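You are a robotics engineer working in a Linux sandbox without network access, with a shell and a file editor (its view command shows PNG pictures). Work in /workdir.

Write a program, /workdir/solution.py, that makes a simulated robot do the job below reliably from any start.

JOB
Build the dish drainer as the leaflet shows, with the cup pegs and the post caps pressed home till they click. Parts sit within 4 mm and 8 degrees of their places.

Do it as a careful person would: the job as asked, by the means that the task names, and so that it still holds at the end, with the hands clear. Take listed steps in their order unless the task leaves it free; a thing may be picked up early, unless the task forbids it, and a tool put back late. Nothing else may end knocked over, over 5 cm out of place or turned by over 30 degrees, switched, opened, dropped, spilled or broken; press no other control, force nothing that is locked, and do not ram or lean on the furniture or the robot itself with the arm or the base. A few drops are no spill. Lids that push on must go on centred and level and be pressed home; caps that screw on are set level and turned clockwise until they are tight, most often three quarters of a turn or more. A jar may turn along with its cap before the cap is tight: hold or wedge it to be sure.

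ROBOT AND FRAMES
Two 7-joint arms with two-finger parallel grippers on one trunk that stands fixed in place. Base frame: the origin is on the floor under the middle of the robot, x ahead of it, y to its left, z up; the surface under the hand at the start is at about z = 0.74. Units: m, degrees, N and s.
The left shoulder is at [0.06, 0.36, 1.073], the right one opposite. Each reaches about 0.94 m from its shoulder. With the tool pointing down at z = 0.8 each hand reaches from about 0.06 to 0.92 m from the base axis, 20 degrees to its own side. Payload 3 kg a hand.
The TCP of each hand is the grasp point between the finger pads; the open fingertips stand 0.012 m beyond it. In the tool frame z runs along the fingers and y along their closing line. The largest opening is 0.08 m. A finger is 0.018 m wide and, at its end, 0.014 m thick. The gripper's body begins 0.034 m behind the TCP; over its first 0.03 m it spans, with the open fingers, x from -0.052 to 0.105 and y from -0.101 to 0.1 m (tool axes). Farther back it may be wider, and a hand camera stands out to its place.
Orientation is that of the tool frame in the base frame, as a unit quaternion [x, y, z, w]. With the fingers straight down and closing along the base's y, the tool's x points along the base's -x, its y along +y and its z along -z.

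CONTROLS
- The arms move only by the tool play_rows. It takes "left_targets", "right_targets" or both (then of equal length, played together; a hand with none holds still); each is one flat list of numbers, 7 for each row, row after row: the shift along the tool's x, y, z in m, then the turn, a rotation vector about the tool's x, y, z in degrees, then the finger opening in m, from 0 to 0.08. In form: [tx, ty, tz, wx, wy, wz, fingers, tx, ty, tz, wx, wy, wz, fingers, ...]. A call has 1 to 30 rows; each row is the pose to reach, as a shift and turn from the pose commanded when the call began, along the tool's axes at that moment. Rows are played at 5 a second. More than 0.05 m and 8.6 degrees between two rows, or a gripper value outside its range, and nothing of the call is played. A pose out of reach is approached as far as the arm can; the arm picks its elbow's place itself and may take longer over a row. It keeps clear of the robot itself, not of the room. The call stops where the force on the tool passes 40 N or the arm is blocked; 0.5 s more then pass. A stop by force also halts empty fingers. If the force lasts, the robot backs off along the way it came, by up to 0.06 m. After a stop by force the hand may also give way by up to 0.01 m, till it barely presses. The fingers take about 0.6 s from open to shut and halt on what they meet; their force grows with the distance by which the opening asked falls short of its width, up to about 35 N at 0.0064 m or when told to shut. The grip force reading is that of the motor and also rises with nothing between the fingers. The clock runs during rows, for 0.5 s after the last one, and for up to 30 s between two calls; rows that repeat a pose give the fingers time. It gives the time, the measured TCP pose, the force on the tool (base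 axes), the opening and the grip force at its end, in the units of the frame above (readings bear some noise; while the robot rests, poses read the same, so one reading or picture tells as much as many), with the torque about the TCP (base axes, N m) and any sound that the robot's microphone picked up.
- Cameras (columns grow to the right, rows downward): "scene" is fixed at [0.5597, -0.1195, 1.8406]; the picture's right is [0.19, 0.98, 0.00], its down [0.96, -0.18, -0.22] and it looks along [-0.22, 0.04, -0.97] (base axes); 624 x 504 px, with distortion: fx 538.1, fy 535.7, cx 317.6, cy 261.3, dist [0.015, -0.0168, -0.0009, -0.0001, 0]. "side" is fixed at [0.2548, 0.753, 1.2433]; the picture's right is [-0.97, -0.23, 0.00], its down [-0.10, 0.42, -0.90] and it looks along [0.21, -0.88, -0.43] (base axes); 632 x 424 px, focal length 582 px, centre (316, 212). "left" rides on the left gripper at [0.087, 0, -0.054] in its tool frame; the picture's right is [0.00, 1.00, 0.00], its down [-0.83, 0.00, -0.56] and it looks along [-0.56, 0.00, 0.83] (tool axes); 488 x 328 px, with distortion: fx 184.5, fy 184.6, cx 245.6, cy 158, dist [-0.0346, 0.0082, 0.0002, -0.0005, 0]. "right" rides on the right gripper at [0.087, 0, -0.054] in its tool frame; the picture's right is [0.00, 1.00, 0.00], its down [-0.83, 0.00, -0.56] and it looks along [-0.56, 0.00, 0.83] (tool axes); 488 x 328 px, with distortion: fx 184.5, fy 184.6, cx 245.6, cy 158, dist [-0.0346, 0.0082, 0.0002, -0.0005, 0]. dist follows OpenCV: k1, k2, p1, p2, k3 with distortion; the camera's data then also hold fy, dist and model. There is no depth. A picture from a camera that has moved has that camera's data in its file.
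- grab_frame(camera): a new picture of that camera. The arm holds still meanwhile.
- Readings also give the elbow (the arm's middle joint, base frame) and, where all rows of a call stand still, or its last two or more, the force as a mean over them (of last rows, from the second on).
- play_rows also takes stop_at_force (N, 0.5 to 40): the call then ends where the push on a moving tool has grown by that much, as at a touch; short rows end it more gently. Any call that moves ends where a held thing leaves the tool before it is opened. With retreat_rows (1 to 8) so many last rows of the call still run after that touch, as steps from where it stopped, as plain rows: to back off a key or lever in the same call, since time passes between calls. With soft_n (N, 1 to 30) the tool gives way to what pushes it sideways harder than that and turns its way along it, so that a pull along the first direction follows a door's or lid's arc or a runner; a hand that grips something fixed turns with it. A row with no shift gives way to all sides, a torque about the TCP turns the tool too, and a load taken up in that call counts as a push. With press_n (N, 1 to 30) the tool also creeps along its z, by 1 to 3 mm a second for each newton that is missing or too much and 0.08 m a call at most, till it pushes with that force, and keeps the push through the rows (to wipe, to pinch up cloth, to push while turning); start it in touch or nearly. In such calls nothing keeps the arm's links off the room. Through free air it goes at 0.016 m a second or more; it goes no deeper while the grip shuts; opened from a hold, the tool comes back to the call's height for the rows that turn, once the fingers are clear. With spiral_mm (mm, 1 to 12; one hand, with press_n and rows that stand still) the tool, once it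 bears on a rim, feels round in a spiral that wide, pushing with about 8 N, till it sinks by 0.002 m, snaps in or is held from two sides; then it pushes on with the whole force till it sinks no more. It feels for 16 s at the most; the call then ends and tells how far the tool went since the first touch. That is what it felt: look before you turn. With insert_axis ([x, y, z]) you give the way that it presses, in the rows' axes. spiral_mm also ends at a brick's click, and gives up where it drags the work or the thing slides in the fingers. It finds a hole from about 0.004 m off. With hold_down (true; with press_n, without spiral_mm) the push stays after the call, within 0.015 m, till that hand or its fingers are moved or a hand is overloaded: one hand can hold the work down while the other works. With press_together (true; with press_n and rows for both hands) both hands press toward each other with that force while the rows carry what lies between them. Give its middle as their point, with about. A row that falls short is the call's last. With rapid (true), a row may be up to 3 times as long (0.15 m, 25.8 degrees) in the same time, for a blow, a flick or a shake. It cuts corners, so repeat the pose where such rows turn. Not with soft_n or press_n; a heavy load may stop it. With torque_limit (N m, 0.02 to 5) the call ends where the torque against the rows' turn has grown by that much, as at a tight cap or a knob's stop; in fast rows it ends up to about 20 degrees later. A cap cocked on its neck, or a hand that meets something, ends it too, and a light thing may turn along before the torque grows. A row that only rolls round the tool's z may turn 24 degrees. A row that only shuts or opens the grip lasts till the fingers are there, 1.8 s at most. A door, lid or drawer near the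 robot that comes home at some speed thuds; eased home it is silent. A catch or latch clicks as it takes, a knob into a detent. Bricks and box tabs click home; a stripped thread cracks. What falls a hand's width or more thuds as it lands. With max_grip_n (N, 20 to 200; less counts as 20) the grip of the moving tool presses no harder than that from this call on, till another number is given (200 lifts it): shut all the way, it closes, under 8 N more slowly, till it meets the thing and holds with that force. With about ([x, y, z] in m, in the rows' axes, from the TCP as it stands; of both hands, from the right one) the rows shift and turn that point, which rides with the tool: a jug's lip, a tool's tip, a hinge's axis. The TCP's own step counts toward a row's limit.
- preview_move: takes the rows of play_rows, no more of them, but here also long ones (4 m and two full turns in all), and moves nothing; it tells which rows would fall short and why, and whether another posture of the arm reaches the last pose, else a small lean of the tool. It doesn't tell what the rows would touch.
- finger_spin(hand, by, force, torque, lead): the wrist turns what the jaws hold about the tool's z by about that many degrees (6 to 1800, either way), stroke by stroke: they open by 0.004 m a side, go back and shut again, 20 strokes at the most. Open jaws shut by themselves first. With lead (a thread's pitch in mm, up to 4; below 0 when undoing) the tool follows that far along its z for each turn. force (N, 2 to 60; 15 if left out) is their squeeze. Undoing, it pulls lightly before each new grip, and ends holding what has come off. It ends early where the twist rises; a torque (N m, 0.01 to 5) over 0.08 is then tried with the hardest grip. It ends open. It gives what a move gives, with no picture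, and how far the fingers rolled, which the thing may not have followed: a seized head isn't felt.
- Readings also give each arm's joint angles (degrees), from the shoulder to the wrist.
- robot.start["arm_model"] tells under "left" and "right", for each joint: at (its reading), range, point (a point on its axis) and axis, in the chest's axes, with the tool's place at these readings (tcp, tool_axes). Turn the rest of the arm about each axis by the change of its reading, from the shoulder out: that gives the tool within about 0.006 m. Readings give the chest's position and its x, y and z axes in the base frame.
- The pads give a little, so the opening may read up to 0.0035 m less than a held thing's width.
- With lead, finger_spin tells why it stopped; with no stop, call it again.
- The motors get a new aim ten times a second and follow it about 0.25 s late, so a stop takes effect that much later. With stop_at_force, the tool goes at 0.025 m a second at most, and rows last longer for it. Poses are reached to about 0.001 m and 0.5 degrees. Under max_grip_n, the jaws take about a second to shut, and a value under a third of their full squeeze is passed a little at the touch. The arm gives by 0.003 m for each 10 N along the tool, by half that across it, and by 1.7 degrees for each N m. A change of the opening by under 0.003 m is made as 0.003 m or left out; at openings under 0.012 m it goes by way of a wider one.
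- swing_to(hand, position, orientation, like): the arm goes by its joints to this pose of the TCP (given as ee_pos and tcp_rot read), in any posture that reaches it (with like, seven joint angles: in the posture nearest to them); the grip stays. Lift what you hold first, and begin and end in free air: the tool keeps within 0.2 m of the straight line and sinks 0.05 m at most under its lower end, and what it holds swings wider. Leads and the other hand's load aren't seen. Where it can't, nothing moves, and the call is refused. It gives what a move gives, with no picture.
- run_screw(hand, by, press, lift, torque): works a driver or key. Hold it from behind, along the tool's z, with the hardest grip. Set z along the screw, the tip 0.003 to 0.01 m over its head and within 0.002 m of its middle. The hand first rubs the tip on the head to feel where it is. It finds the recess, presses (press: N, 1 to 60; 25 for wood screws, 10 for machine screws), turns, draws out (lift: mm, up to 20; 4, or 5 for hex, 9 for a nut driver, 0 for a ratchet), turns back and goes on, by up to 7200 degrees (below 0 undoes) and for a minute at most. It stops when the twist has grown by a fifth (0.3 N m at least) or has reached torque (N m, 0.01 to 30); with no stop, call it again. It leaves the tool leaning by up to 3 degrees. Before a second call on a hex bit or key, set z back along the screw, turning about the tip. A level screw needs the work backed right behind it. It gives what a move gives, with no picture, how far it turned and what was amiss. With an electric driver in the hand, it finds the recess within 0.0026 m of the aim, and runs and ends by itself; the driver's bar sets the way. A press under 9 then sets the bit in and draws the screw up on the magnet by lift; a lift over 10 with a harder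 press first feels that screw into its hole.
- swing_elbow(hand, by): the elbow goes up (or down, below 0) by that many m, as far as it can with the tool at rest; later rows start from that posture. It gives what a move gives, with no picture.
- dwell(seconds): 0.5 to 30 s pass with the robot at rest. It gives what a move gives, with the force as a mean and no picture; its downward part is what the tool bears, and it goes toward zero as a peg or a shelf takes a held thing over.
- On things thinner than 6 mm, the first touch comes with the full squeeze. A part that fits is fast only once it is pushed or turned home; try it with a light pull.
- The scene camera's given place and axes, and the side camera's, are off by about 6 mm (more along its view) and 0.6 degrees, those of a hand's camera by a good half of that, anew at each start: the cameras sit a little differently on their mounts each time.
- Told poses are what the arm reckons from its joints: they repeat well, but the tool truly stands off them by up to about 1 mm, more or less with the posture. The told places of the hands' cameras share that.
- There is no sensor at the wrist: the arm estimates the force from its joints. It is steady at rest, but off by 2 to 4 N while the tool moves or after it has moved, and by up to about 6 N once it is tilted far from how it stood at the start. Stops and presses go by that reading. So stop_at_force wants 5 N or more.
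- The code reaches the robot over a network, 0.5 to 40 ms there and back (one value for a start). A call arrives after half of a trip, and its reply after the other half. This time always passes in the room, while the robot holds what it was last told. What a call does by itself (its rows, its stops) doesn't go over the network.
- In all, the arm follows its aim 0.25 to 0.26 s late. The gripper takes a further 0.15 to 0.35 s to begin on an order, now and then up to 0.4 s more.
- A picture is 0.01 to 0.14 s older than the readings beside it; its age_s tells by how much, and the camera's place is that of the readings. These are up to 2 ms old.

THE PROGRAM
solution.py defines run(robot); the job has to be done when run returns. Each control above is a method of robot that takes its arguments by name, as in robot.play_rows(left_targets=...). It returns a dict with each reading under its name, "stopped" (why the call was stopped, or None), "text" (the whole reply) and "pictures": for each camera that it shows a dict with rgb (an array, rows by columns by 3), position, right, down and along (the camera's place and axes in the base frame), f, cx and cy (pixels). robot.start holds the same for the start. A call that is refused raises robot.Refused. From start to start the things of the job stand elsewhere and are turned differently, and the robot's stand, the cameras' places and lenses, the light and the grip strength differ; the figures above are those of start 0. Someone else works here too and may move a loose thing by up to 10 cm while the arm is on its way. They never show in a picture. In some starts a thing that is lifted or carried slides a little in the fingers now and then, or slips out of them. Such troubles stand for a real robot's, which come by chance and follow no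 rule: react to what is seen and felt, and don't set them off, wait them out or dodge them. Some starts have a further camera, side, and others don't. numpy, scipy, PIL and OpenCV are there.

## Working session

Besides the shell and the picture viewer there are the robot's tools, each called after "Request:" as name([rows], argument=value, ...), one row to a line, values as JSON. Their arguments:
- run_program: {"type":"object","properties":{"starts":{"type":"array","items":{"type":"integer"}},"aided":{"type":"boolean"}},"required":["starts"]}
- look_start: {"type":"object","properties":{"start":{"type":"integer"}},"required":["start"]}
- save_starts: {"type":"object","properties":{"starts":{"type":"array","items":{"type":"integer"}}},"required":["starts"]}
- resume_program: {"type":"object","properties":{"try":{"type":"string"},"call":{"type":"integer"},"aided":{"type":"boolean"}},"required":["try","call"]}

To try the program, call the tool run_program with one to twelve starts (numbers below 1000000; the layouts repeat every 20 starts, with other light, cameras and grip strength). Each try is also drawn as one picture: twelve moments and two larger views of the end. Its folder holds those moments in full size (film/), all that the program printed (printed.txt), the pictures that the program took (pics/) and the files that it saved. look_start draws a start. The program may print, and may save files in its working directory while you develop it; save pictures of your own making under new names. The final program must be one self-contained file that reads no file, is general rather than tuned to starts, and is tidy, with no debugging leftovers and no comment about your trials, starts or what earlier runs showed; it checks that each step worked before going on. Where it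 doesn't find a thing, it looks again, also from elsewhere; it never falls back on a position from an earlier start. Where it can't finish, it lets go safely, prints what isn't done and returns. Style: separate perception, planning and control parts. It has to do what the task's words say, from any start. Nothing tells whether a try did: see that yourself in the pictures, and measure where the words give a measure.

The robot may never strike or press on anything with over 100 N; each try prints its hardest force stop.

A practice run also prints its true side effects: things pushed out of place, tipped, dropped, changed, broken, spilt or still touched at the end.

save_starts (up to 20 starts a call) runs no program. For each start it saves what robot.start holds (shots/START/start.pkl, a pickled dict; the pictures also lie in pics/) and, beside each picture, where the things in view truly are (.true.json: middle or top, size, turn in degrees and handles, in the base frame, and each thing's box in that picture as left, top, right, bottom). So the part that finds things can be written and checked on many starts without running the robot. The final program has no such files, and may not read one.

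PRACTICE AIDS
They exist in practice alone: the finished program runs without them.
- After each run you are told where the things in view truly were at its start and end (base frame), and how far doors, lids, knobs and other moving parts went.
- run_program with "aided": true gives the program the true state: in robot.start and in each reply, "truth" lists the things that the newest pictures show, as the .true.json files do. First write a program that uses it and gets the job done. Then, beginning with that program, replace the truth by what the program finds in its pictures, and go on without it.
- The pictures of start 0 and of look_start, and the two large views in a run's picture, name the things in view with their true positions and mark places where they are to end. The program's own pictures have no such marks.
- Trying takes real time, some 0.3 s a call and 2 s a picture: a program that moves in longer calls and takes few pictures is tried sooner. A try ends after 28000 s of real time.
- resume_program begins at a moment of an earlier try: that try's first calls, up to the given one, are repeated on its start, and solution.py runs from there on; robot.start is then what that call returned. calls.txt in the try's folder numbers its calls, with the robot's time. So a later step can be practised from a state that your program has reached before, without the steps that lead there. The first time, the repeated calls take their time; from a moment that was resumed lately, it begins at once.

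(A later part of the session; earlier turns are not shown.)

```bash
cd /workdir/dev; wc -l p*.py; ls /workdir/runs | tail -20; cat p6_job.py
```

```text
    96 p0_head.py
   352 p1_models.py
   404 p2_perception.py
   297 p3_world.py
   618 p4_plan.py
   162 p5_control.py
   616 p6_job.py
    47 p7_debug.py
  2592 total
037_start55
038_start53
039_start56
039_start57
039_start58
039_start59
039_start60
039_start61
039_start62
039_start63
039_start64
039_start65
039_start66
039_start67
040_start200
040_start201
040_start202
040_start203
040_start204
040_start205


# ---------------------------------------------------------------------------
# The job
# ---------------------------------------------------------------------------

MOST_STEPS = 90
MOST_HOPELESS = 2

# Where a hand's camera looks at the base from: ahead of its middle, toward the arm's side, up, and the yaw.
CALIBRATION_VIEWS = ((-0.045, -0.07, 0.23, 55), (-0.06, 0.03, 0.17, 0), (-0.07, -0.03, 0.23, 0), (0, 0.09, 0.23, -90))


class Job:
    def __init__(self, robot):
        self.robot, self.world = robot, None
        self.arms = {side: Arm(robot, side) for side in SIDES}
        self.barred, self.missed = [], []

    # -- getting about

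    def park(self, arm):
        """Bring a hand out of the way; a level one first goes forward, round its own shoulder."""
        goal, sign = parking(arm.side), SIDES[arm.side]
        if apart(arm.tool, goal) < 0.02 and not arm.twisted:
            return
        if tilt(arm.aim @ DOWN) > 70:
            self.hover(arm, shifted(arm.aim, 0.08, 0.1 * sign))
            self.travel(arm, aimed(0.5, 0.4 * sign, 1.08, -60 * sign))
        if not self.travel(arm, goal) or arm.twisted:
            arm.move(at_height(arm.aim, max(arm.aim[2, 3], goal[2, 3])))
            arm.swing_to_parking()
        arm.raise_elbow()

    def travel(self, arm, goal):
        """Go to the goal over all things; False if the arm was stopped, or fell short twice."""
        for direct in (False, True):
            if arm.move(*plan_way(self.world, arm.side, arm.aim, goal, arm.load, direct)) or arm.stopped:
                return not arm.stopped
            arm.raise_elbow()
        return False

    def hover(self, arm, goal):
        """Travel to the goal, or to as far over it as the things under it ask."""
        return self.travel(arm, over_all(self.world, goal, arm.load))

    def take_over(self, side):
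        """The arm of this side, with the other one out of its way."""
        for arm in self.arms.values():
            if arm.side != side or arm.twisted:
                self.park(arm)
        self.arms[side].raise_elbow()
        return self.arms[side]

    def view_from(self, arm, *place):
        return self.view_at(arm, over_all(self.world, viewpoint(arm.side, *place)))

    def view_at(self, arm, tool):
        goal = within_reach(arm.side, tool)
        if not self.travel(arm, goal) and apart(arm.tool, goal) > 0.05:
            self.park(arm)
            self.travel(arm, goal)
        return arm.look()

    def scene_view(self):
        for arm in self.arms.values():
            self.park(arm)
        reply = self.robot.grab_frame(camera="scene")
        keep(reply, "scene", None)  # DEBUG
        return View(reply["pictures"]["scene"], links=[link for arm in self.arms.values() for link in arm.links()])

    # -- finding things

    def locate_base(self, scene):
        """The base's rough pose, from the scene camera or else from the hands."""
        base = find_base(scene)
        for side, y in (("right", -0.15), ("left", 0.05), ("right", -0.4), ("left", 0.3)):
            if base is None:
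                base = find_base(self.view_from(self.take_over(side), 0.48, y, 0.41, 0, 20))
        if base is None:
            raise Trouble("the drainer's base was not found")
        return at_height(upright(base), TABLE)

    def calibrate(self, arm, base):
        """Find the camera's seat from views of the base; gives these views and the base's pose."""
        sign = SIDES[arm.side]
        for shift in (0, 0.02, -0.02):
            x, y = base[0, 3], base[1, 3] + shift
            views = [self.view_from(arm, x - 0.05, y + 0.03 * sign, 0.40, 0, 25)]
            found = find_base(views[0])
            if found is not None:
                base = at_height(upright(found), TABLE)
            x, y = base[0, 3], base[1, 3] + shift
            views += [self.view_from(arm, x + dx, y + dy * sign, height, yaw * sign)
                      for dx, dy, height, yaw in CALIBRATION_VIEWS]
            result = calibrate(views, base)
            if result:
                arm.mount = result[0]
                note('calibrated', arm.side, difference(np.eye(4), result[0]), result[1])  # DEBUG
                return views, result[1]
        raise Trouble(f"the {arm.side} hand's camera could not be calibrated")

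    def side_views(self, arm, base, places):
        x, y = base[:2, 3]
        return [self.view_from(arm, x + dx, y + dy * SIDES[arm.side], 0.41, 0, pitch) for dx, dy, pitch in places]

    def survey(self):
        for arm in self.arms.values():
            arm.opening = 0.0
            arm.move(at_height(arm.aim, 1.08))
        scene = self.scene_view()
        base, views = self.locate_base(scene), []
        for side in SIDES:
            arm = self.take_over(side)
            close, seen = self.calibrate(arm, base)
            for view in views:
                view.align(base, seen)
            base = seen
            views += close + self.side_views(arm, base, ((-0.04, 0.30, 25), (0.06, 0.47, 5)))
        seen = find_base(scene)
        if seen is not None and apart(seen, base) < 0.03:
            scene.align(upright(seen), base)
            views.append(scene)
        self.world = World(base)
        self.world.survey(views)
        self.complete_survey(views)
        dump('world', self.world)  # DEBUG
        if _CFG.get('only'): raise SystemExit  # DEBUG

    def complete_survey(self, views):
        """Look again for what is missed: closely at whatever resembles it, and from further places."""
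        world = self.world
        for support, places in ((0.72, ()), (0.68, ((-0.12, 0.18, 25), (0.1, 0.28, 15))),
                                (0.62, ((-0.1, 0.5, 25), (0, 0.1, 10)))):
            if not world.missing():
                return
            for side in SIDES if places else ():
                views += self.side_views(self.take_over(side), world.base, places)
            for shape in world.missing():
                for guess in world.candidates(views, shape)[:5] if shape.mark else ():
                    if shape in world.missing() and not guess.overlaps(world.things()):
                        note('CLOSER', shape.name, guess.pose, round(guess.support, 2))  # DEBUG
                        world.admit(world.standing(self.look_closely(guess), guess, 0.012), support)
            world.survey(views)

    def look_round(self, point, height, spread):
        """Views of a point from several sides, by the arm that is nearer to it."""
        arm = self.take_over(min(SIDES, key=lambda side: np.linalg.norm((point - shoulder(side))[:2])))
        arm.opening = 0.0
        return [self.view_at(arm, tool) for tool in plan_views(self.world, arm.side, point, height, spread)]

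    def look_closely(self, part):
        height, spread = (0.26, 0.12) if part.shape is RAIL else (0.16, 0.06)
        return self.look_round(part.middle, part.middle[2] - TABLE + height, spread)

    def examine(self, part):
        """The part as close views show it, or None if they show none."""
        views = self.look_closely(part)
        if self.world.on_base(pose(*part.middle), 0.03):
            self.track_base(views, 0.015, part.solids)
        self.world.refresh(views, part.middle)
        strays = self.world.find_stray(views, part.shape, part.middle, 0.05, 0.006)
        return strays[0] if strays else None

    def sweep(self, shape, point, height, step, area):
        """The parts that show round a point, and then in zones all over the table."""
        world = self.world
        zones = table_grid(step, TABLE, area).reshape(-1, 3)
        for zone in [point, *sorted(zones[world.on_table(zones)], key=lambda zone: np.linalg.norm(zone - point))]:
            note('HUNT', shape.name, zone)  # DEBUG
            dump('d%03d' % _N[0], world)  # DEBUG
            views = self.look_round(zone, height, 0.4 * step)
            world.refresh(views, zone)
            yield from filter(None, map(self.examine, world.find_stray(views, shape, zone, 0.8 * step, 0.02)[:3]))

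    def hunt(self, shape, point):
        """Search for a part, and if need be again from nearer; a doubtful find counts if there is no other."""
        for height, step, area in ((0.33, 0.3, (0.42, 0.5, -0.52, 0.5)), (0.25, 0.22, (0.37, 0.6, -0.6, 0.52))):
            finds = []
            for part in self.sweep(shape, point, height, step, area):
                finds.append(part)
                if part.support > 0.65:
                    break
            if finds:
                part = max(finds, key=lambda find: find.support)
                note('FOUND', shape.name, part.middle, round(tilt(part.pose)), debug_truth(part))  # DEBUG
                self.world.take_in(part)
                return
            if _CFG.get('most'): break  # DEBUG
        raise Stuck(f"no further {shape.name} was found that the hands can get at")

    def track_base(self, views, radius, carried=()):
        """Refine the base's pose on these views; False if they don't show it where it was."""
        world = self.world
        guess, solids = at_height(world.base, TABLE + 0.0005), world.solids() + list(carried)
        found = max((fit(views, BASE, guess, freed(BASE), solids, search) for search in {0, radius}),
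                    key=lambda each: each.support)
        note(' base', found)  # DEBUG
        if found.support > 0.55 and found.count > 100:
            world.base = found.pose
        return found.support > 0.55

    def refind_base(self, arm):
        x, y = self.world.base[:2, 3]
        for dx, dy in ((-0.05, 0), (-0.1, 0.1), (-0.1, -0.1)):
            view = self.view_from(arm, x + dx, y + dy, 0.40, 0, 25)
            if self.track_base([view], 0.008):
                return
            base = find_base(view, 0.4)
            if base is not None:
                self.world.base = upright(base)
                if self.track_base([view], 0.008):
                    return
        raise Trouble("the drainer's base is lost")

    # -- taking

    def measure(self, arm, plan, giver):
        """Look at the part from two heights, and end just over it; gives its pose as the hand faces it."""
        part, shape = plan.part, plan.part.shape
        racked = shape in IN_RACK
        model, solids = shape.sunk(0.015) if racked else part.model, self.world.solids(part)
        spread, variants = freed(shape) + (0, 0, 0, 2, 0.3, 0) * np.array(racked), leanings(shape)
        place = upright(part.pose) @ pose(yaw=plan.take.turn)
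        if giver:
            pads = inverse(place) @ giver.tool
            spread = freed(shape) + (0, 0, 0.002, 3, 3, 0)
            variants = [pads @ pose(pitch=swing) @ inverse(pads) for swing in spaced(-12, 12, 2)]
        top = place[2, 3] + shape.height
        over = at_height(place @ plan.grip, max(top + 0.15, TABLE + 0.21))
        views = []
        if shape is RAIL or giver:
            aside = place[:3, 1] if shape is RAIL else over[:3, 1]
            self.travel(arm, within_reach(arm.side, shifted(over, *(0.11 * aside))))
            views.append(arm.look())
        if not self.travel(arm, over):
            self.bar(arm, place @ plan.grip)
        views.insert(0, arm.look())
        first = fit(views, model, place, spread, solids, 0.025 if shape is RAIL else 0.012, variants)
        note(' high', first, difference(upright(first.pose), first.pose)[3:5])  # DEBUG
        if first.support < 0.5:
            self.lose(part)
        if not arm.creep(at_height(gripping(first.pose, plan.grip), top + 0.035)):
            self.bar(arm, place @ plan.grip)
        low = arm.look()
        second = fit([low], model, first.pose, None, solids, 0.003)
        both = fit([low] + views, model, first.pose, spread, solids)
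        note(' low', second, both, difference(upright(both.pose), both.pose)[3:5])  # DEBUG
        if min(second.support, both.support) < 0.45:
            self.lose(part)
        part.pose = both.pose @ pose(yaw=-plan.take.turn)
        return both.pose

    def bar(self, arm, tool):
        self.barred.append((arm.side, tool))
        raise Trouble("the hand did not get to its place")

    def lose(self, part):
        if part not in self.world.loose:
            raise Trouble(f"a {part.shape.name} could not be handed over")
        self.world.loose.remove(part)
        raise Missed(part.shape, part.middle)

    def take(self, arm, plan, giver=None):
        """Grip a standing part and draw it clear of its place, or of the giver's fingers."""
        part, shape = plan.part, plan.part.shape
        arm.opening = plan.take.opening
        place = self.measure(arm, plan, giver)
        goal = gripping(place, plan.grip)
        arm.move(at_height(goal, arm.aim[2, 3]))
        if not arm.close_in(goal, 0.004):
            self.bar(arm, goal)
        if not arm.grip(HANDLING[shape].width):
            self.lose(part)
        if giver:
            giver.release(giver.width + 0.016)
            giver.move(giver.aim @ pose(z=-0.06), step=0.01)
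        else:
            self.world.loose.remove(part)
        view = arm.look()
        arm.load = Thing(shape, settled(inverse(view.tool) @ place, plan.grip))
        arm.origin = arm.aim if shape in IN_RACK and not giver else None
        debug_arm_drop(arm, plan.part, giver)  # DEBUG
        debug_hold(view, shape, arm.load.pose, 'grip')  # DEBUG
        arm.lift(0.03, step=0.015)

    def refit(self, part, views):
        found = fit_fallen(views, part.model, part.pose, self.world.screens(part))
        note(' lying', found, (found.pose - part.pose)[:3, 3] * 1e3, debug_truth(Thing(part.shape, found.pose)))  # DEBUG
        if found.support < 0.4 and found.count > 40:
            self.lose(part)
        part.pose = found.pose
        part.rest_on_table()

    def pick_up(self, arm, grasp):
        """Grip a part that lies anyhow, and lift it clear; should that fail, another grasp is tried next."""
        part, views = grasp.part, []

        def ready(rise=0.0, aside=0.0):
            return shifted(part.pose @ grasp.grip @ pose(0, aside, -0.03), z=rise)

        arm.opening = grasp.opening
        self.barred.append((arm.side, part.pose @ grasp.grip))
        for aside in (0.04, -0.04):
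            self.hover(arm, ready(0.1, aside))
            views.append(arm.look())
        self.refit(part, views)
        if not (self.hover(arm, ready(0.1)) and arm.creep(ready())):
            raise Trouble("the hand did not get to its place")
        self.refit(part, [arm.look()] + views)
        goal = part.pose @ grasp.grip
        arm.move(ready(), step=0.005)
        if not (arm.close_in(goal, 0.0025) and arm.grip(grasp.width, 0.007 if part.shape is CAP else 0.003)):
            arm.move(ready(), step=0.005)
            self.lose(part)
        self.world.loose.remove(part)
        arm.load = Thing(part.shape, inverse(arm.tool) @ skewing(arm.tool, grasp.skew) @ part.pose)
        arm.look()  # DEBUG
        if not arm.move(shifted(arm.aim, z=0.05), step=0.005, stop_at_force=12):
            arm.move(goal, step=0.005, stop_at_force=7)
            arm.release(grasp.opening)
            raise Missed(part.shape, part.middle)

    def check_hold(self, arm, view):
        """The held part's pose in the tool frame, as it is now."""
        shape, held = arm.load.shape, arm.load.pose
        handling = HANDLING[shape]
        debug_hold(view, shape, held, 'hold')  # DEBUG
        if shape is POST and arm.width < handling.width - 0.005:
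            found = fit_held(view, shape, held, 0.015, 0.036)
        elif handling.swing or handling.slide:
            found = fit_held(view, shape, held, -0.003, handling.slide)
        else:
            return held
        note('   hold', round(arm.width, 4), difference(held @ pose(z=handling.height), found.pose @ pose(z=handling.height)) * [1e3, 1e3, 1e3, 1, 1, 1], round(found.support, 2))  # DEBUG
        return found.pose if found.support > 0.45 else held

    # -- putting

    def line_up(self, arm, plan, index):
        """Bring the held part to just over its place; gives the tool's pose that would seat it."""
        shape, world = plan.part.shape, self.world
        entry, held, views = HANDLING[shape].entry, arm.load.pose, []

        def goal(rise):
            return shifted(world.slot(shape, index) @ pose(yaw=plan.put.turn) @ inverse(held), z=rise)

        if not self.hover(arm, goal(entry + 0.04)):
            self.bar(arm, goal(0))
        for radius in (0.008, 0):
            views.insert(0, arm.look())
            held = self.check_hold(arm, views[0])
            if shape is not RAIL and not self.track_base(views, radius, Thing(shape, arm.tool @ held).solids):
                self.refind_base(arm)
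                return None
            arm.creep(goal(entry + 0.02) if radius else at_height(goal(0), arm.aim[2, 3]))
        return goal(0)

    def seat(self, arm, plan, index, feel):
        """Try once to bring the held part home."""
        shape = plan.part.shape
        handling, clicks = HANDLING[shape], arm.clicks
        seated = self.line_up(arm, plan, index)
        if seated is None:
            return False
        home = seated[2, 3]
        arm.push(home - 0.012, 10 if handling.margin else 20)
        if feel and arm.tool[2, 3] > home + handling.entry / 2:
            arm.feel_round()
            arm.push(home - 0.012, 10 if handling.margin else 20)
        note(' seated', round((arm.tool[2, 3] - home) * 1e3, 1), arm.clicks - clicks, (arm.tool[:2, 3] - seated[:2, 3]) * 1e3)  # DEBUG
        if handling.margin is None:
            if arm.clicks == clicks and arm.tool[2, 3] < home + handling.entry / 2:
                if apart(arm.tool, seated) < 0.003:
                    arm.push(home - 0.02, 33)
                if arm.clicks == clicks and arm.tool[2, 3] < home + 0.001:
                    arm.origin = None
                    raise Trouble(f"a {shape.name} has turned in the fingers")
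            return arm.clicks > clicks
        view = arm.look()
        error = difference(self.world.slot(shape, index) @ pose(yaw=plan.put.turn),
                           view.tool @ self.check_hold(arm, view))
        note(' error', error * [1e3, 1e3, 1e3, 1, 1, 1])  # DEBUG
        return error[2] < handling.margin and np.linalg.norm(error[:2]) < 0.005

    def put(self, arm, plan, index):
        shape = plan.part.shape
        for attempt in range(4):
            if self.seat(arm, plan, index, attempt > 0):
                arm.release(plan.put.opening)
                arm.lift(shape.height - HANDLING[shape].height + 0.04)
                self.inspect(arm, shape, index)
                self.barred.clear()
                return
            arm.lift(0.04, step=0.01)
        raise Trouble(f"a {shape.name} does not go home")

    def inspect(self, arm, shape, index):
        """Measure how the fitted part sits, against the base in the same pictures."""
        world, solids = self.world, self.world.solids()
        views = [arm.look()]
        arm.lift(0.09)
        views.append(arm.look())
        if shape is not RAIL:
            self.track_base(views, 0)
        slot = world.slot(shape, index)
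        model = shape.sunk(0.019) if shape in IN_RACK else shape
        found = fit(views, model, slot, SEATED, solids, 0.002, leanings(shape), 0.01)
        error = difference(slot @ pose(z=shape.height / 2), found.pose @ pose(z=shape.height / 2))  # DEBUG
        note(' check', found, error * [1e3, 1e3, 1e3, 1, 1, 1])  # DEBUG
        if HANDLING[shape].margin and not (found.support > 0.45 and sits_at(shape, found.pose, slot)):
            raise Missed(shape, slot[:3, 3])
        world.fitted(shape, index, found.pose)

    def set_down(self, arm, goal, opening, into_holes):
        """Lower the load till it rests, let go and rise clear of it."""
        height, rest = arm.load.shape.height, goal[2, 3]
        there = self.hover(arm, shifted(goal, z=0.05)) and arm.creep(shifted(goal, z=0.03))
        if there:
            arm.push(rest - 0.002, 6)
            if into_holes and arm.tool[2, 3] > rest + 0.006:
                arm.feel_round()
                arm.push(rest - 0.002, 6)
        if not there or arm.tool[2, 3] > rest + (0.006 if into_holes else 0.03):
            arm.origin = None
            self.bar(arm, goal)
        arm.release(opening)
        arm.look()  # DEBUG
        arm.lift(height + 0.03, step=0.015)

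    def lay_down(self, arm):
        """Let go of the load in its rack or else at a free place, where it is to be looked for again."""
        load, goal = arm.load, arm.origin
        if goal is None:
            goal = plan_laying_down(self.world, arm.side, load, arm.width, self.barred)
        if goal is None:
            raise Trouble(f"there is no room to lay a {load.shape.name} down")
        note('LAY', load.shape.name, goal, tool_angles(arm.side, goal), round(tilt(goal @ load.pose)))  # DEBUG
        self.set_down(arm, goal, arm.width + 0.016, goal is arm.origin)
        self.missed.append((load.shape, carry(goal, load.middle)))

    # -- the steps

    def set_aside(self, plan, place):
        note('ASIDE', plan.part.shape.name, 0, plan.side, plan.part.pose, place, plan.take, plan.put)  # DEBUG
        arm, part = self.take_over(plan.side), plan.part
        if part.seat in self.world.built:
            del self.world.built[part.seat]
            self.world.loose.append(part)
        self.take(arm, plan)
        goal = place @ pose(yaw=plan.put.turn) @ inverse(arm.load.pose)
        self.set_down(arm, goal, plan.put.opening, part.shape in IN_RACK)
        self.world.loose.append(Thing(part.shape, place))

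    def check_base(self, arm):
        x, y = self.world.base[:2, 3]
        if not self.track_base([self.view_from(arm, x - 0.05, y + dy, 0.27) for dy in (-0.06, 0.06)], 0.008):
            self.refind_base(arm)

    def install(self, plan, index):
        note('INSTALL', plan.part.shape.name, index, plan.side, round(plan.cost, 1), plan.part.pose, 'lean', round(tool_angles('left', plan.grip)[1]), plan.take, plan.put)  # DEBUG
        arm = self.take_over(plan.side)
        if plan.part.shape is RAIL:
            self.check_base(arm)
        self.take(arm, plan)
        self.put(arm, plan, index)

    def hand_over(self, giver, index):
        """Hold the load upright for the other hand, which takes it from above and fits it."""
        world, shape, taker = self.world, giver.load.shape, self.arms[OTHER[giver.side]]
        goal = offer(giver.side, inverse(giver.load.pose))
        self.hover(giver, aimed(0.38, 0.08 * SIDES[giver.side], goal[2, 3], tool_angles(giver.side, goal)[0]))
        giver.raise_elbow()
        if not self.hover(giver, goal):
            raise Trouble(f"a {shape.name} could not be handed over")
        note('OFFER', giver.side, np.round(giver.joints))  # DEBUG
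        world.hands = [Thing(hand_shape(giver.width, 0.008), giver.tool)]
        part = Thing(shape, giver.tool @ giver.load.pose)
        plan = plan_move(world, [part], world.slot(shape, index), self.barred, [taker.side])
        if plan is None:
            raise Trouble(f"a {shape.name} could not be handed over")
        note('INSTALL', shape.name, index, plan.side, round(plan.cost, 1), plan.part.pose, 'lean', round(tool_angles('left', plan.grip)[1]), plan.take, plan.put)  # DEBUG
        if shape is RAIL:
            self.check_base(taker)
        self.take(taker, plan, giver)
        world.hands = []
        taker.lift(0.05)
        self.park(giver)
        self.put(taker, plan, index)

    def nudge(self, part, stroke):
        """Shift a part with the shut fingertips; it is then looked for again."""
        note('NUDGE', part.shape.name, stroke.side, stroke.start, tool_angles(stroke.side, stroke.start), stroke.shift * 100, stroke.on_top)  # DEBUG
        arm, start = self.take_over(stroke.side), stroke.start
        arm.opening = 0.0
        self.barred.append((arm.side, start))
        if self.hover(arm, shifted(start, z=0.08)) and arm.creep(shifted(start, z=0.02)):
            arm.push(start[2, 3] - 0.005 * stroke.on_top, 6)
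            arm.look()  # DEBUG
            down, end = arm.tool[2, 3] < start[2, 3] + 0.004, shifted(arm.aim, *stroke.shift)
            if down and stroke.on_top:
                arm.bear_down([arm.aim] * 4 + path(arm.side, [arm.aim, end], 0.01) + [end], 7)
            elif down:
                arm.move(end, step=0.005, stop_at_force=10)
            arm.look()  # DEBUG
            arm.lift(0.04, step=0.01)
        self.world.loose.remove(part)
        raise Missed(part.shape, part.middle + stroke.shift / 2)

    def retrieve(self, part, index):
        """Get at a part that lies badly, and fit it if its place is given; or clear the way for that.

        Built parts are taken out of the way only if nothing else helps.
        """
        world = self.world
        target = None if index is None else world.slot(part.shape, index)
        choices = grasps(part, takers_for(world, part, target, self.barred))
        grasp, move = plan_unblocking(world, part, choices, self.barred)
        lies_flat = part.fallen or part.shape in (RAIL, CAP)
        if grasp is None and lies_flat and (stroke := plan_nudge(world, part, choices, self.barred)):
            self.nudge(part, stroke)
        if grasp is None:
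            grasp = plan_lifting_off(world, part, choices, self.barred)
        if grasp is None:
            grasp, move = plan_unblocking(world.loosened(), part, choices, self.barred)
        if grasp is None and self.barred:
            self.barred.clear()
            return
        if grasp is None:
            part.hopeless = True
            note('HOPELESS', part.shape.name, part.middle)  # DEBUG
            if _CFG.get('most'): raise Stuck('hopeless')  # DEBUG
            if sum(other.hopeless for other in world.loose) > MOST_HOPELESS:
                raise Stuck(f"a {part.shape.name} lies where the hands cannot get at it")
            raise Missed(part.shape, part.middle)
        note('RESCUE', part.shape.name, index, grasp.side, round(grasp.cost, 1), grasp.handed, 'skew', grasp.skew, [b.shape.name for b in grasp.blockers], grasp.grip[:3, 3] * 1e3, tool_angles(grasp.side, part.pose @ grasp.grip), grasp.opening)  # DEBUG
        part.trapped = True
        if move:
            self.set_aside(*move)
            return
        arm = self.take_over(grasp.side)
        self.pick_up(arm, grasp)
        if grasp.handed:
            self.hand_over(arm, index)
        else:
            self.lay_down(arm)

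    def step(self, shape):
        """Do the next thing toward fitting a part of this shape."""
        world = self.world
        index = world.open_slots(shape)[0]
        margin = 0.03 if shape is CAP else 0.0
        parts = [part for part in world.parts(shape) if world.on_base(part.pose, margin)] or world.parts(shape)
        target = world.slot(shape, index)
        if self.missed:
            self.hunt(*self.missed.pop())
        elif strays := world.strays(shape):
            self.retrieve(strays[0], index if strays[0].shape is shape else None)
        elif not parts:
            self.hunt(shape, world.base[:3, 3])
        elif move := plan_clearing(world):
            self.set_aside(*move)
        elif plan := plan_move(world, parts, target, self.barred):
            self.install(plan, index)
        elif move := plan_relay(world, parts[0], target):
            self.set_aside(*move)
        else:
            self.retrieve(parts[0], index)

    def withdraw(self):
        """Bring both hands clear, and empty; a hand without a load goes first."""
        for arm in sorted(self.arms.values(), key=lambda arm: (arm.load is not None, tilt(arm.aim @ DOWN))):
            for _ in range(4):
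                try:
                    if arm.load:
                        self.lay_down(arm)
                    self.park(arm)
                    break
                except Trouble as trouble:
                    self.record(trouble)
            if self.world:
                self.world.hands = []

    def record(self, trouble):
        note('TROUBLE', trouble)  # DEBUG
        if isinstance(trouble, Missed):
            self.missed.append((trouble.shape, trouble.point))

    def undone(self):
        """How many parts of each shape are still to be fitted, in the leaflet's order."""
        counts = {shape: len(self.world.open_slots(shape) if self.world else ON_BASE[shape]) for shape in ORDER}
        return {shape: count for shape, count in counts.items() if count}

    def build(self):
        self.survey()
        for _ in range(MOST_STEPS):
            if not self.undone():
                return
            try:
                self.step(next(iter(self.undone())))
            except Trouble as trouble:
                self.record(trouble)
                self.withdraw()
        raise Stuck("too many steps went wrong")


def run(robot):
    job = Job(robot)
    try:
        job.build()
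    except SystemExit: return  # DEBUG
    except (Trouble, Stuck) as reason:
        print(f"Gave up: {reason}.")
        for shape, count in job.undone().items():
            print(f"Not fitted: {count} x {shape.name}.")
    job.withdraw()
```

```bash
cd /workdir/dev; cat p0_head.py p3_world.py p7_debug.py
```

```text
"""Build the dish drainer: hoops, pegs, pots, posts, rails and caps, in the leaflet's order.

Perception fits models of the parts to the edges in the hand cameras' pictures.
Planning chooses the arm and a grasp that clears everything around it.
Control moves the arms, with guarded contacts. The job ties the three together.
Units are metres and degrees; a pose is a 4 x 4 matrix.
"""
import copy
import itertools
from collections import namedtuple

import cv2
import numpy as np
from scipy.spatial import cKDTree
from scipy.spatial.transform import Rotation

# ---------------------------------------------------------------------------
# Geometry
# ---------------------------------------------------------------------------

MM = 0.001


def pose(x=0.0, y=0.0, z=0.0, yaw=0.0, pitch=0.0, roll=0.0):
    result = np.eye(4)
    result[:3, :3] = Rotation.from_euler("ZYX", [yaw, pitch, roll], degrees=True).as_matrix()
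    result[:3, 3] = x, y, z
    return result


def twist(vector):
    """The pose given by a shift and a rotation vector."""
    result = np.eye(4)
    result[:3, :3] = Rotation.from_rotvec(vector[3:], degrees=True).as_matrix()
    result[:3, 3] = vector[:3]
    return result


def difference(start, end):
    """The shift and rotation vector from start to end, in the axes of start."""
    step = inverse(start) @ end
    return np.r_[step[:3, 3], Rotation.from_matrix(step[:3, :3]).as_rotvec(degrees=True)]


def inverse(frame):
    return np.linalg.inv(frame)


def carry(frame, points):
    return np.asarray(points) @ frame[:3, :3].T + frame[:3, 3]


def shifted(frame, x=0.0, y=0.0, z=0.0):
    return pose(x, y, z) @ frame


def at_height(frame, z):
    return shifted(frame, z=z - frame[2, 3])


def heading(frame):
    return np.degrees(np.arctan2(frame[1, 0], frame[0, 0]))


def tilt(frame):
    return np.degrees(np.arccos(np.clip(frame[2, 2], -1, 1)))


def upright(frame):
    return pose(*frame[:3, 3], heading(frame))


def about(height, change):
    return pose(z=height) @ change @ pose(z=-height)


def wrap(angle, period=360.0):
    return (angle + period / 2) % period - period / 2


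def apart(one, other):
    """The level distance between two poses."""
    return np.linalg.norm(one[:2, 3] - other[:2, 3])


def unit(vectors):
    return vectors / np.maximum(np.linalg.norm(vectors, axis=-1, keepdims=True), 1e-12)


def spaced(low, high, step):
    return np.linspace(low, high, max(2, int(np.ceil((high - low) / step)) + 1))


def lattice(*lines):
    return np.array(list(itertools.product(*lines)))



def best_views(views, place, count=2):
    """The views that show a place most sharply."""
    point = place[None, :3, 3]
    views = [view for view in views if view.sees(point, view.cover(()))[0]]
    return sorted(views, key=lambda view: -view.merit(point[0]))[:count]


def sits_at(shape, place, slot):
    """Whether a part at this pose is down in its seat."""
    x, y, z = carry(inverse(slot) @ place, [0, 0, 0.01]) - (0, 0, 0.01)
    turn = wrap(heading(place) - heading(slot), 180) if shape.symmetry else 0
    level = shape is not RAIL or abs(place[2, 1]) * 0.165 < 0.004
    return np.hypot(x, y) < 0.004 and abs(z) < 0.004 and abs(turn) < 4 and tilt(place) < 9 and level


def between(one, other):
    """The level gap between two things."""
    return cKDTree(one.tops[:, :2]).query(other.tops[:, :2])[0].min()


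class Thing:
    """A shape at a pose, with the model and support by which it was found, and its seat in the drainer."""

    def __init__(self, shape, place, model=None, support=1.0, seat=None):
        self.shape, self.pose, self.model, self.support, self.seat = shape, place, model or shape, support, seat
        self.trapped = self.hopeless = False

    @property
    def fallen(self):
        return tilt(self.pose) > 10

    @property
    def middle(self):
        return carry(self.pose, [0, 0, self.shape.height / 2])

    @property
    def points(self):
        return carry(self.pose, self.shape.points)

    @property
    def solids(self):
        return [carry(self.pose, solid) for solid in self.shape.solids]

    @property
    def tops(self):
        return highest(self.points) if self.fallen else carry(self.pose, self.shape.tops)

    def rest_on_table(self):
        """Set it on the table's top, if it has been measured to stand about there or to lie below it."""
        if self.shape not in IN_RACK and not self.fallen and self.pose[2, 3] < TABLE + 0.006:
            self.pose = at_height(upright(self.pose), TABLE)
        self.pose = shifted(self.pose, z=max(TABLE - self.points[:, 2].min(), 0))

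    def overlaps(self, others):
        """Whether it shares ground with any of the others."""
        if any(other.shape is self.shape and apart(self.pose, other.pose) < 0.02 for other in others):
            return True
        ground = cKDTree(np.concatenate([other.tops[:, :2] for other in others]))
        return (ground.query(self.tops[::3, :2])[0] < 0.005).mean() > 0.3


class World:
    """What is known of the table: the base, the racks, the leaflet, the loose parts, the built ones (with
    their poses on the base), the highest that other things (the clutter) may stand, and the bench: the
    bare stretch of the table that belongs to this job."""

    def __init__(self, base):
        self.base, self.racks, self.loose, self.hands = base, [], [], []
        self.built, self.holes, self.first_views = {}, {}, []
        self.table = self.bench = np.ones(table_grid(CELL, 0).shape[:2], bool)
        self.clutter = self.leaflet = np.zeros((0, 3))

    def slot(self, shape, index):
        """Where a part is to go; rails and caps follow the pins of the posts as these were measured."""
        place = ON_BASE[shape][index]
        posts = {RAIL: (2 * index, 2 * index + 1), CAP: (index,)}.get(shape, ())
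        if posts and all((POST, post) in self.built for post in posts):
            pins = np.array([carry(self.built[POST, post], [0, 0, POST.height]) for post in posts])
            x, y, _ = pins[-1] - pins[0]
            place = pose(*pins.mean(0)[:2], place[2, 3], -np.degrees(np.arctan2(x, y)))
        return self.base @ place

    def open_slots(self, shape):
        return [index for index in range(len(ON_BASE[shape])) if (shape, index) not in self.built]

    def free_holes(self, shape):
        return [hole for hole in self.holes.get(shape, ())
                if all(part.fallen or apart(hole, part.pose) > 0.01 for part in self.loose)]

    def fitted(self, shape, index, place):
        self.built[shape, index] = inverse(self.base) @ (place if shape is POST else self.slot(shape, index))

    def take_in(self, part):
        """Enter a part that was found: as built, if it sits in a place that needs no click."""
        for index in self.open_slots(part.shape) if HANDLING[part.shape].margin else ():
            if sits_at(part.shape, part.pose, self.slot(part.shape, index)):
                self.fitted(part.shape, index, part.pose)
                return
        self.loose.append(part)

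    def parts(self, shape):
        return [part for part in self.loose if part.shape is shape and not part.hopeless]

    def strays(self, shape):
        """The parts to be retrieved before another one of this shape is fitted."""
        return [part for part in self.loose if not part.hopeless and (
            part.trapped or (part.fallen and (part.shape is shape or self.on_base(pose(*part.middle)))))]

    def movable(self, part):
        """The other loose parts that can be taken out of this part's way."""
        return [other for other in self.loose if other is not part and not (other.fallen or other.hopeless)]

    def part_in(self, seat):
        return Thing(seat[0], self.base @ self.built[seat], seat=seat)

    def things(self, *left_out):
        loose = [thing for thing in self.hands + self.loose if thing not in left_out]
        return [Thing(BASE, self.base)] + self.racks + [self.part_in(seat) for seat in self.built] + loose

    def solids(self, *left_out):
        return [solid for thing in self.things(*left_out) for solid in thing.solids]

    def tops(self, *left_out):
        return np.concatenate([self.leaflet] + [thing.tops for thing in self.things(*left_out)])

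    def changed(self, gone=(), come=()):
        """The world as it would be with some loose parts gone and others come."""
        scene = copy.copy(self)
        scene.loose = [part for part in self.loose if part not in gone] + list(come)
        return scene

    def loosened(self):
        """The world with those built parts counted as loose that can simply be lifted out again."""
        held = {(RAIL, index // 2) for shape, index in self.built if shape is CAP}
        held |= {(POST, 2 * index + end) for shape, index in self.built if shape is RAIL for end in (0, 1)}
        free = [(shape, index) for shape, index in self.built if HANDLING[shape].margin and (shape, index) not in held]
        scene = self.changed(come=[self.part_in(seat) for seat in free])
        scene.built = {seat: place for seat, place in self.built.items() if seat not in free}
        return scene

    def at_step(self, shape):
        """The world as it will be when the parts of this shape are due."""
        done = ORDER[:ORDER.index(shape)]
        later = self.changed([part for part in self.loose if part.shape in done])
        later.built = {(kind, index): place for kind in done for index, place in enumerate(ON_BASE[kind])}
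        later.built.update(self.built)
        return later

    def on_table(self, points):
        return self.table[cells(points)]

    def on_base(self, place, margin=0.0):
        return (np.abs(difference(self.base, place)[:2]) < BASE.box[0, 1, :2] + margin).all()

    def is_printed(self, point):
        """Whether a point lies under the leaflet, whose pictures show the parts too."""
        return cKDTree(self.leaflet[:, :2]).query(point[:2])[0] < 0.006

    def standing(self, views, guess, radius):
        """A thing that stands on the table within the radius of a guess, as these views show it."""
        shape, near = guess.shape, best_views(views, pose(*guess.middle))
        variants = nudges((-1.5, 0, 1.5)) if shape.symmetry else nudges()
        found = fit(near, shape, guess.pose, None, self.solids(guess), radius, variants)
        return Thing(shape, found.pose, support=found.support * (found.count > 30))

    def candidates(self, views, shape):
        """Unknown things on the table that look like this shape, the most alike first."""
        known = self.things()
        guesses = [Thing(shape, place) for place in spot_standing(views, shape, 20 if shape.symmetry else 60)]
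        things = [self.standing(views, guess, 0.006) for guess in guesses
                  if self.on_table(guess.middle[None])[0] and not self.is_printed(guess.middle)
                  and not guess.overlaps(known)]
        return sorted(things, key=lambda thing: -thing.support)

    def find_racks(self, views):
        """Find each rack together with the parts that stand in it."""
        plates = [plate.pose @ pose(yaw=turn) for plate in self.candidates(views, RACK)[:6] for turn in (0, 180)]
        for kinds in ((HOOP,), (PEG, POST)):
            rack = stocked_rack(*kinds)
            fits = [fit(best_views(views, plate, 3), rack, plate, radius=0.005) for plate in plates]
            best = max(fits, key=lambda found: found.support, default=None)
            note('rack', best, [round(float(f.support), 2) for f in fits])  # DEBUG
            if best and best.support > 0.63 and not self.parts(kinds[0]):
                self.racks.append(Thing(RACK, best.pose))
                parts = [Thing(kind, best.pose @ place) for kind in kinds for place in IN_RACK[kind]]
                self.holes.update({kind: [part.pose for part in parts] for kind in kinds})
                self.loose += parts

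    def find_leaflet(self, views):
        """Find the leaflet; if it does not show clearly, it counts as clutter."""
        guesses = [guess for guess in spot_standing(views, LEAFLET, 30)
                   if difference(self.base, guess)[0] > 0.1 and self.on_table(carry(guess, [(0.1, 0, 0)]))[0]]
        fits = [fit(best_views(views, guess, 5), LEAFLET, guess, radius=0.02) for guess in guesses[:3]]
        best = max(fits, key=lambda found: found.support, default=None)
        note('leaflet', best, [round(float(f.support), 2) for f in fits])  # DEBUG
        if best and best.support > 0.4:
            self.leaflet = Thing(LEAFLET, best.pose).tops

    def admit(self, part, support):
        """Enter a standing part, if one like it is missed and it shows with this support."""
        if part.shape in self.missing() and part.support > support and not part.overlaps(self.things()):
            note(part.shape.name, part.pose, round(part.support, 2))  # DEBUG
            self.loose.append(part)

    def screens(self, *left_out):
        """The solids of the parts, which may hide a fallen one."""
        return [solid for thing in self.things(*left_out) if thing.shape not in (BASE, RACK) for solid in thing.solids]

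    def refresh(self, views, centre):
        """Follow the parts on the table near a place, which a falling part may have shifted."""
        for part in self.loose:
            if part.shape.mark and not part.fallen and np.linalg.norm((part.middle - centre)[:2]) < 0.25:
                variants = nudges((-4, -2, 0, 2, 4)) if part.shape is RAIL else nudges()
                near = best_views(views, part.pose, 3)
                found = fit(near, part.shape, part.pose, None, self.solids(part), 0.015, variants)
                if found.support > 0.65 and found.count > 40:
                    part.pose = found.pose

    def fits_in_holes(self, views, shape):
        """Fits for a part that has dropped into a rack's holes or into a place on the base."""
        holes = self.free_holes(shape) + [self.slot(shape, index) for index in self.open_slots(shape)]
        model = shape.sunk(0.019) if shape in IN_RACK else shape
        for hole in holes:
            near = best_views(views, shifted(hole, z=shape.height), 4)
            if len(near) > 1:
                found = fit(near, model, hole, SEATED * (1, 1, 6, 1, 1, 1), self.solids(), 0.002, leanings(shape))
                if found.support > 0.72 or not self.on_base(hole) or self.is_new(model, found):
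                    yield found, model

    def fits_by_signs(self, views, shape, centre, radius):
        """Fits for a part that lies anyhow within the radius of the centre."""
        others = np.r_[self.clutter, self.leaflet]
        clutter, masks = cKDTree(others[others[:, 2] > TABLE + 0.035, :2]), self.screens()
        screens = self.screens(*self.parts(RAIL)) if shape is not RAIL else masks
        for sign, (heights, most) in itertools.product(SIGNS[shape], ((LYING_HEIGHTS, 9), (PERCHED_HEIGHTS, 6))):
            reach = radius + sign.mark.points.max() + 0.01
            area = np.repeat(centre[:2], 2) + np.array([-1, 1, -1, 1]) * reach
            marks = [mark for mark in spot(views, sign.mark, heights, 80, area, masks)
                     if self.on_table(mark[None, :3, 3])[0] and clutter.query(mark[:2, 3])[0] > CELL]
            for mark in marks[:most]:
                near = best_views(views, mark, 4)
                if len(near) > 1:
                    found = follow_sign(near, sign, mark, screens)
                    sure = found.support > 0.75 and not self.on_base(mark)
                    if found.count > 130 and (sure or (found.support > 0.5 and self.is_new(sign.model, found))):
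                        yield found, sign.model

    def is_new(self, model, found):
        """Whether the edges of a fit were not there when the table was first surveyed."""
        before = fit(best_views(self.first_views, found.pose, 4), model, found.pose, SEATED)
        return before.support < 0.5 * found.support

    def bears(self, part, doubt):
        """Whether the table or one of the job's things bears the part, and it is no picture on the leaflet."""
        foot = part.points[:, 2].min()
        under = any(between(part, thing) < 0.01 for thing in self.things())
        return foot > TABLE - doubt and (foot < TABLE + doubt + 0.006 or under) and not self.is_printed(part.middle)

    def find_stray(self, views, shape, centre, radius, doubt):
        """Parts of this shape that may be near a place, in whatever pose, the likeliest first.

        The doubt is the error in height that these views may leave.
        """
        taken, strays = [thing.middle for thing in self.things() if thing.shape is shape], []
        fits = [*self.fits_in_holes(views, shape), *self.fits_by_signs(views, shape, centre, radius)]
        for found, model in sorted(fits, key=lambda entry: -entry[0].support * min(entry[0].count, 100)):
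            part = Thing(shape, found.pose, model, found.support)
            anew = all(np.linalg.norm(part.middle - other) > 0.015 for other in taken)
            sound = found.support > 0.55 and found.count > 40 and self.bears(part, doubt)
            if found.support > 0.5: note('   stray', shape.name, part.middle, round(tilt(part.pose)), round(found.support, 2), found.count, anew, sound)  # DEBUG
            if anew and sound and np.linalg.norm((part.middle - centre)[:2]) < 1.5 * radius:
                part.rest_on_table()
                strays.append(part)
                taken.append(part.middle)
        return strays

    def missing(self):
        return [shape for shape in ORDER if len(self.parts(shape)) < len(self.open_slots(shape))]

    def survey(self, views):
        """Map the table, and find what is still missed, if it shows beyond doubt."""
        self.first_views = views
        self.table, heights = map_table(views, self.base)
        self.find_leaflet(views)
        if len(self.racks) < 2:
            self.find_racks(views)
        for shape in self.missing():
            for part in self.candidates(views, shape) if shape.mark else ():
                self.admit(part, 0.77)
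        grid = table_grid(CELL, TABLE + heights)
        tops = self.tops()[:, :2]
        known = cKDTree(self.tops(*self.parts(CAP))[:, :2]).query(grid[..., :2])[0] < 0.03
        self.clutter = grid[~known & (heights > 0.035)]
        bare = (heights == 0) | (cKDTree(tops).query(grid[..., :2])[0] < 0.03)
        self.bench = self.table & bare & (grid[..., 1] < tops[:, 1].max() + 0.05)


import pickle, time  # DEBUG
_LAST = {}  # DEBUG
_CFG = dict()  # DEBUG
_N = [0]  # DEBUG
def _fmt(a):  # DEBUG
    if isinstance(a, Fit): return '%s|%.2f,%d' % (_fmt(a.pose), a.support, a.count)  # DEBUG
    if isinstance(a, Stand): return '[%.1f t%d o%.0f]' % (a.cost, a.turn, a.opening * 1e3)  # DEBUG
    if isinstance(a, np.ndarray) and a.shape == (4, 4): return '(%.4f %.4f %.4f %.1f)' % (*a[:3, 3], heading(a))  # DEBUG
    if isinstance(a, np.ndarray): return '[' + ' '.join('%.3g' % round(x, 4 if np.abs(a).max() < .1 else 2) for x in a.ravel()) + ']'  # DEBUG
    if isinstance(a, list): return '[' + ' '.join(map(_fmt, a)) + ']'  # DEBUG
    return str(a)  # DEBUG
def note(*a):  # DEBUG
    line = '%03d ' % _N[0] + ' '.join(map(_fmt, a))  # DEBUG
    if globals().get('_OFFLINE'): print(line)  # DEBUG
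    else: open('log.txt', 'a').write(line + '\n')  # DEBUG
def keep(reply, cam, arm):  # DEBUG
    _N[0] += 1; picture = reply['pictures'][cam]  # DEBUG
    p = {k: v for k, v in picture.items() if k != 'rgb'}; p['png'] = cv2.imencode('.png', picture['rgb'])[1]  # DEBUG
    p['truth'] = reply.get('truth'); _LAST['truth'] = _LAST.get('truth', [])[-4:] + [p['truth'] or []]; p['time'] = _LAST.get('time')  # DEBUG
    if arm: p.update(w=arm.width, mount=arm.mount, side=arm.side)  # DEBUG
    pickle.dump(p, open('v%03d.pkl' % _N[0], 'wb'))  # DEBUG
def dump(name, w):  # DEBUG
    pickle.dump(dict(base=w.base, racks=[r.pose for r in w.racks], loose=[(p.shape.name, p.pose) for p in w.loose], built=[(s.name, i) for (s, i), p in w.built.items() if p[2, 3] > 0], holes={s.name: h for s, h in w.holes.items()}, table=w.table, bench=w.bench, clutter=w.clutter, leaflet=w.leaflet), open(name + '.pkl', 'wb'))  # DEBUG
def debug_hold(view, shape, held, tag):  # DEBUG
    pickle.dump((shape.name, held, tag), open('h%03d.pkl' % _N[0], 'wb'))  # DEBUG
_RNG = []  # DEBUG
def debug_arm_drop(arm, part, giver):  # DEBUG
    shape = part.shape; _LAST['part'] = part  # DEBUG
    if not _RNG: _RNG.append(np.random.default_rng(int(abs(arm.robot.start['pictures'].get('scene', {'position': [0]})['position'][0]) * 1e4) + _CFG.get('seed', 0)))  # DEBUG
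    arm.fuse = None  # DEBUG
    if not giver and _RNG[0].random() < _CFG.get(shape.name.split()[1], 0) and _LAST.get('n', 0) < _CFG.get('most', 99) and _N[0] > 25: arm.fuse = _RNG[0].uniform(0.06, _CFG.get('far', 0.6))  # DEBUG
def debug_drop(arm, poses, options):  # DEBUG
    if not arm.load or getattr(arm, 'fuse', None) is None: return  # DEBUG
    last = arm.aim  # DEBUG
    for k, p in enumerate(poses):  # DEBUG
        arm.fuse -= np.linalg.norm(p[:3, 3] - last[:3, 3]); last = p  # DEBUG
        if arm.fuse < 0 or (options and k == 4):  # DEBUG
            rows = np.array(list(arm.rows(poses[:k + 3]).values())[0]).reshape(-1, 7); rows[k:, 6] = arm.width + 0.012  # DEBUG
            arm.read(arm.robot.play_rows(**{arm.side + '_targets': rows.ravel().tolist()}))  # DEBUG
            shape, arm.aim, arm.load, arm.fuse, arm.origin = arm.load.shape, arm.tool, None, None, None; _LAST['n'] = _LAST.get('n', 0) + 1  # DEBUG
            note('INJECT', p); raise Missed(shape, arm.tool[:3, 3])  # DEBUG
def debug_truth(part):  # DEBUG
    ts = [t for ts in _LAST.get('truth', []) for t in ts if t['name'] == part.shape.name]  # DEBUG
    t = min(ts, key=lambda t: np.linalg.norm(part.middle - t['centre']), default=None)  # DEBUG
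    return t and 'true %s %s' % (_fmt((part.middle - t['centre']) * 1e3), t.get('tilt'))  # DEBUG
```

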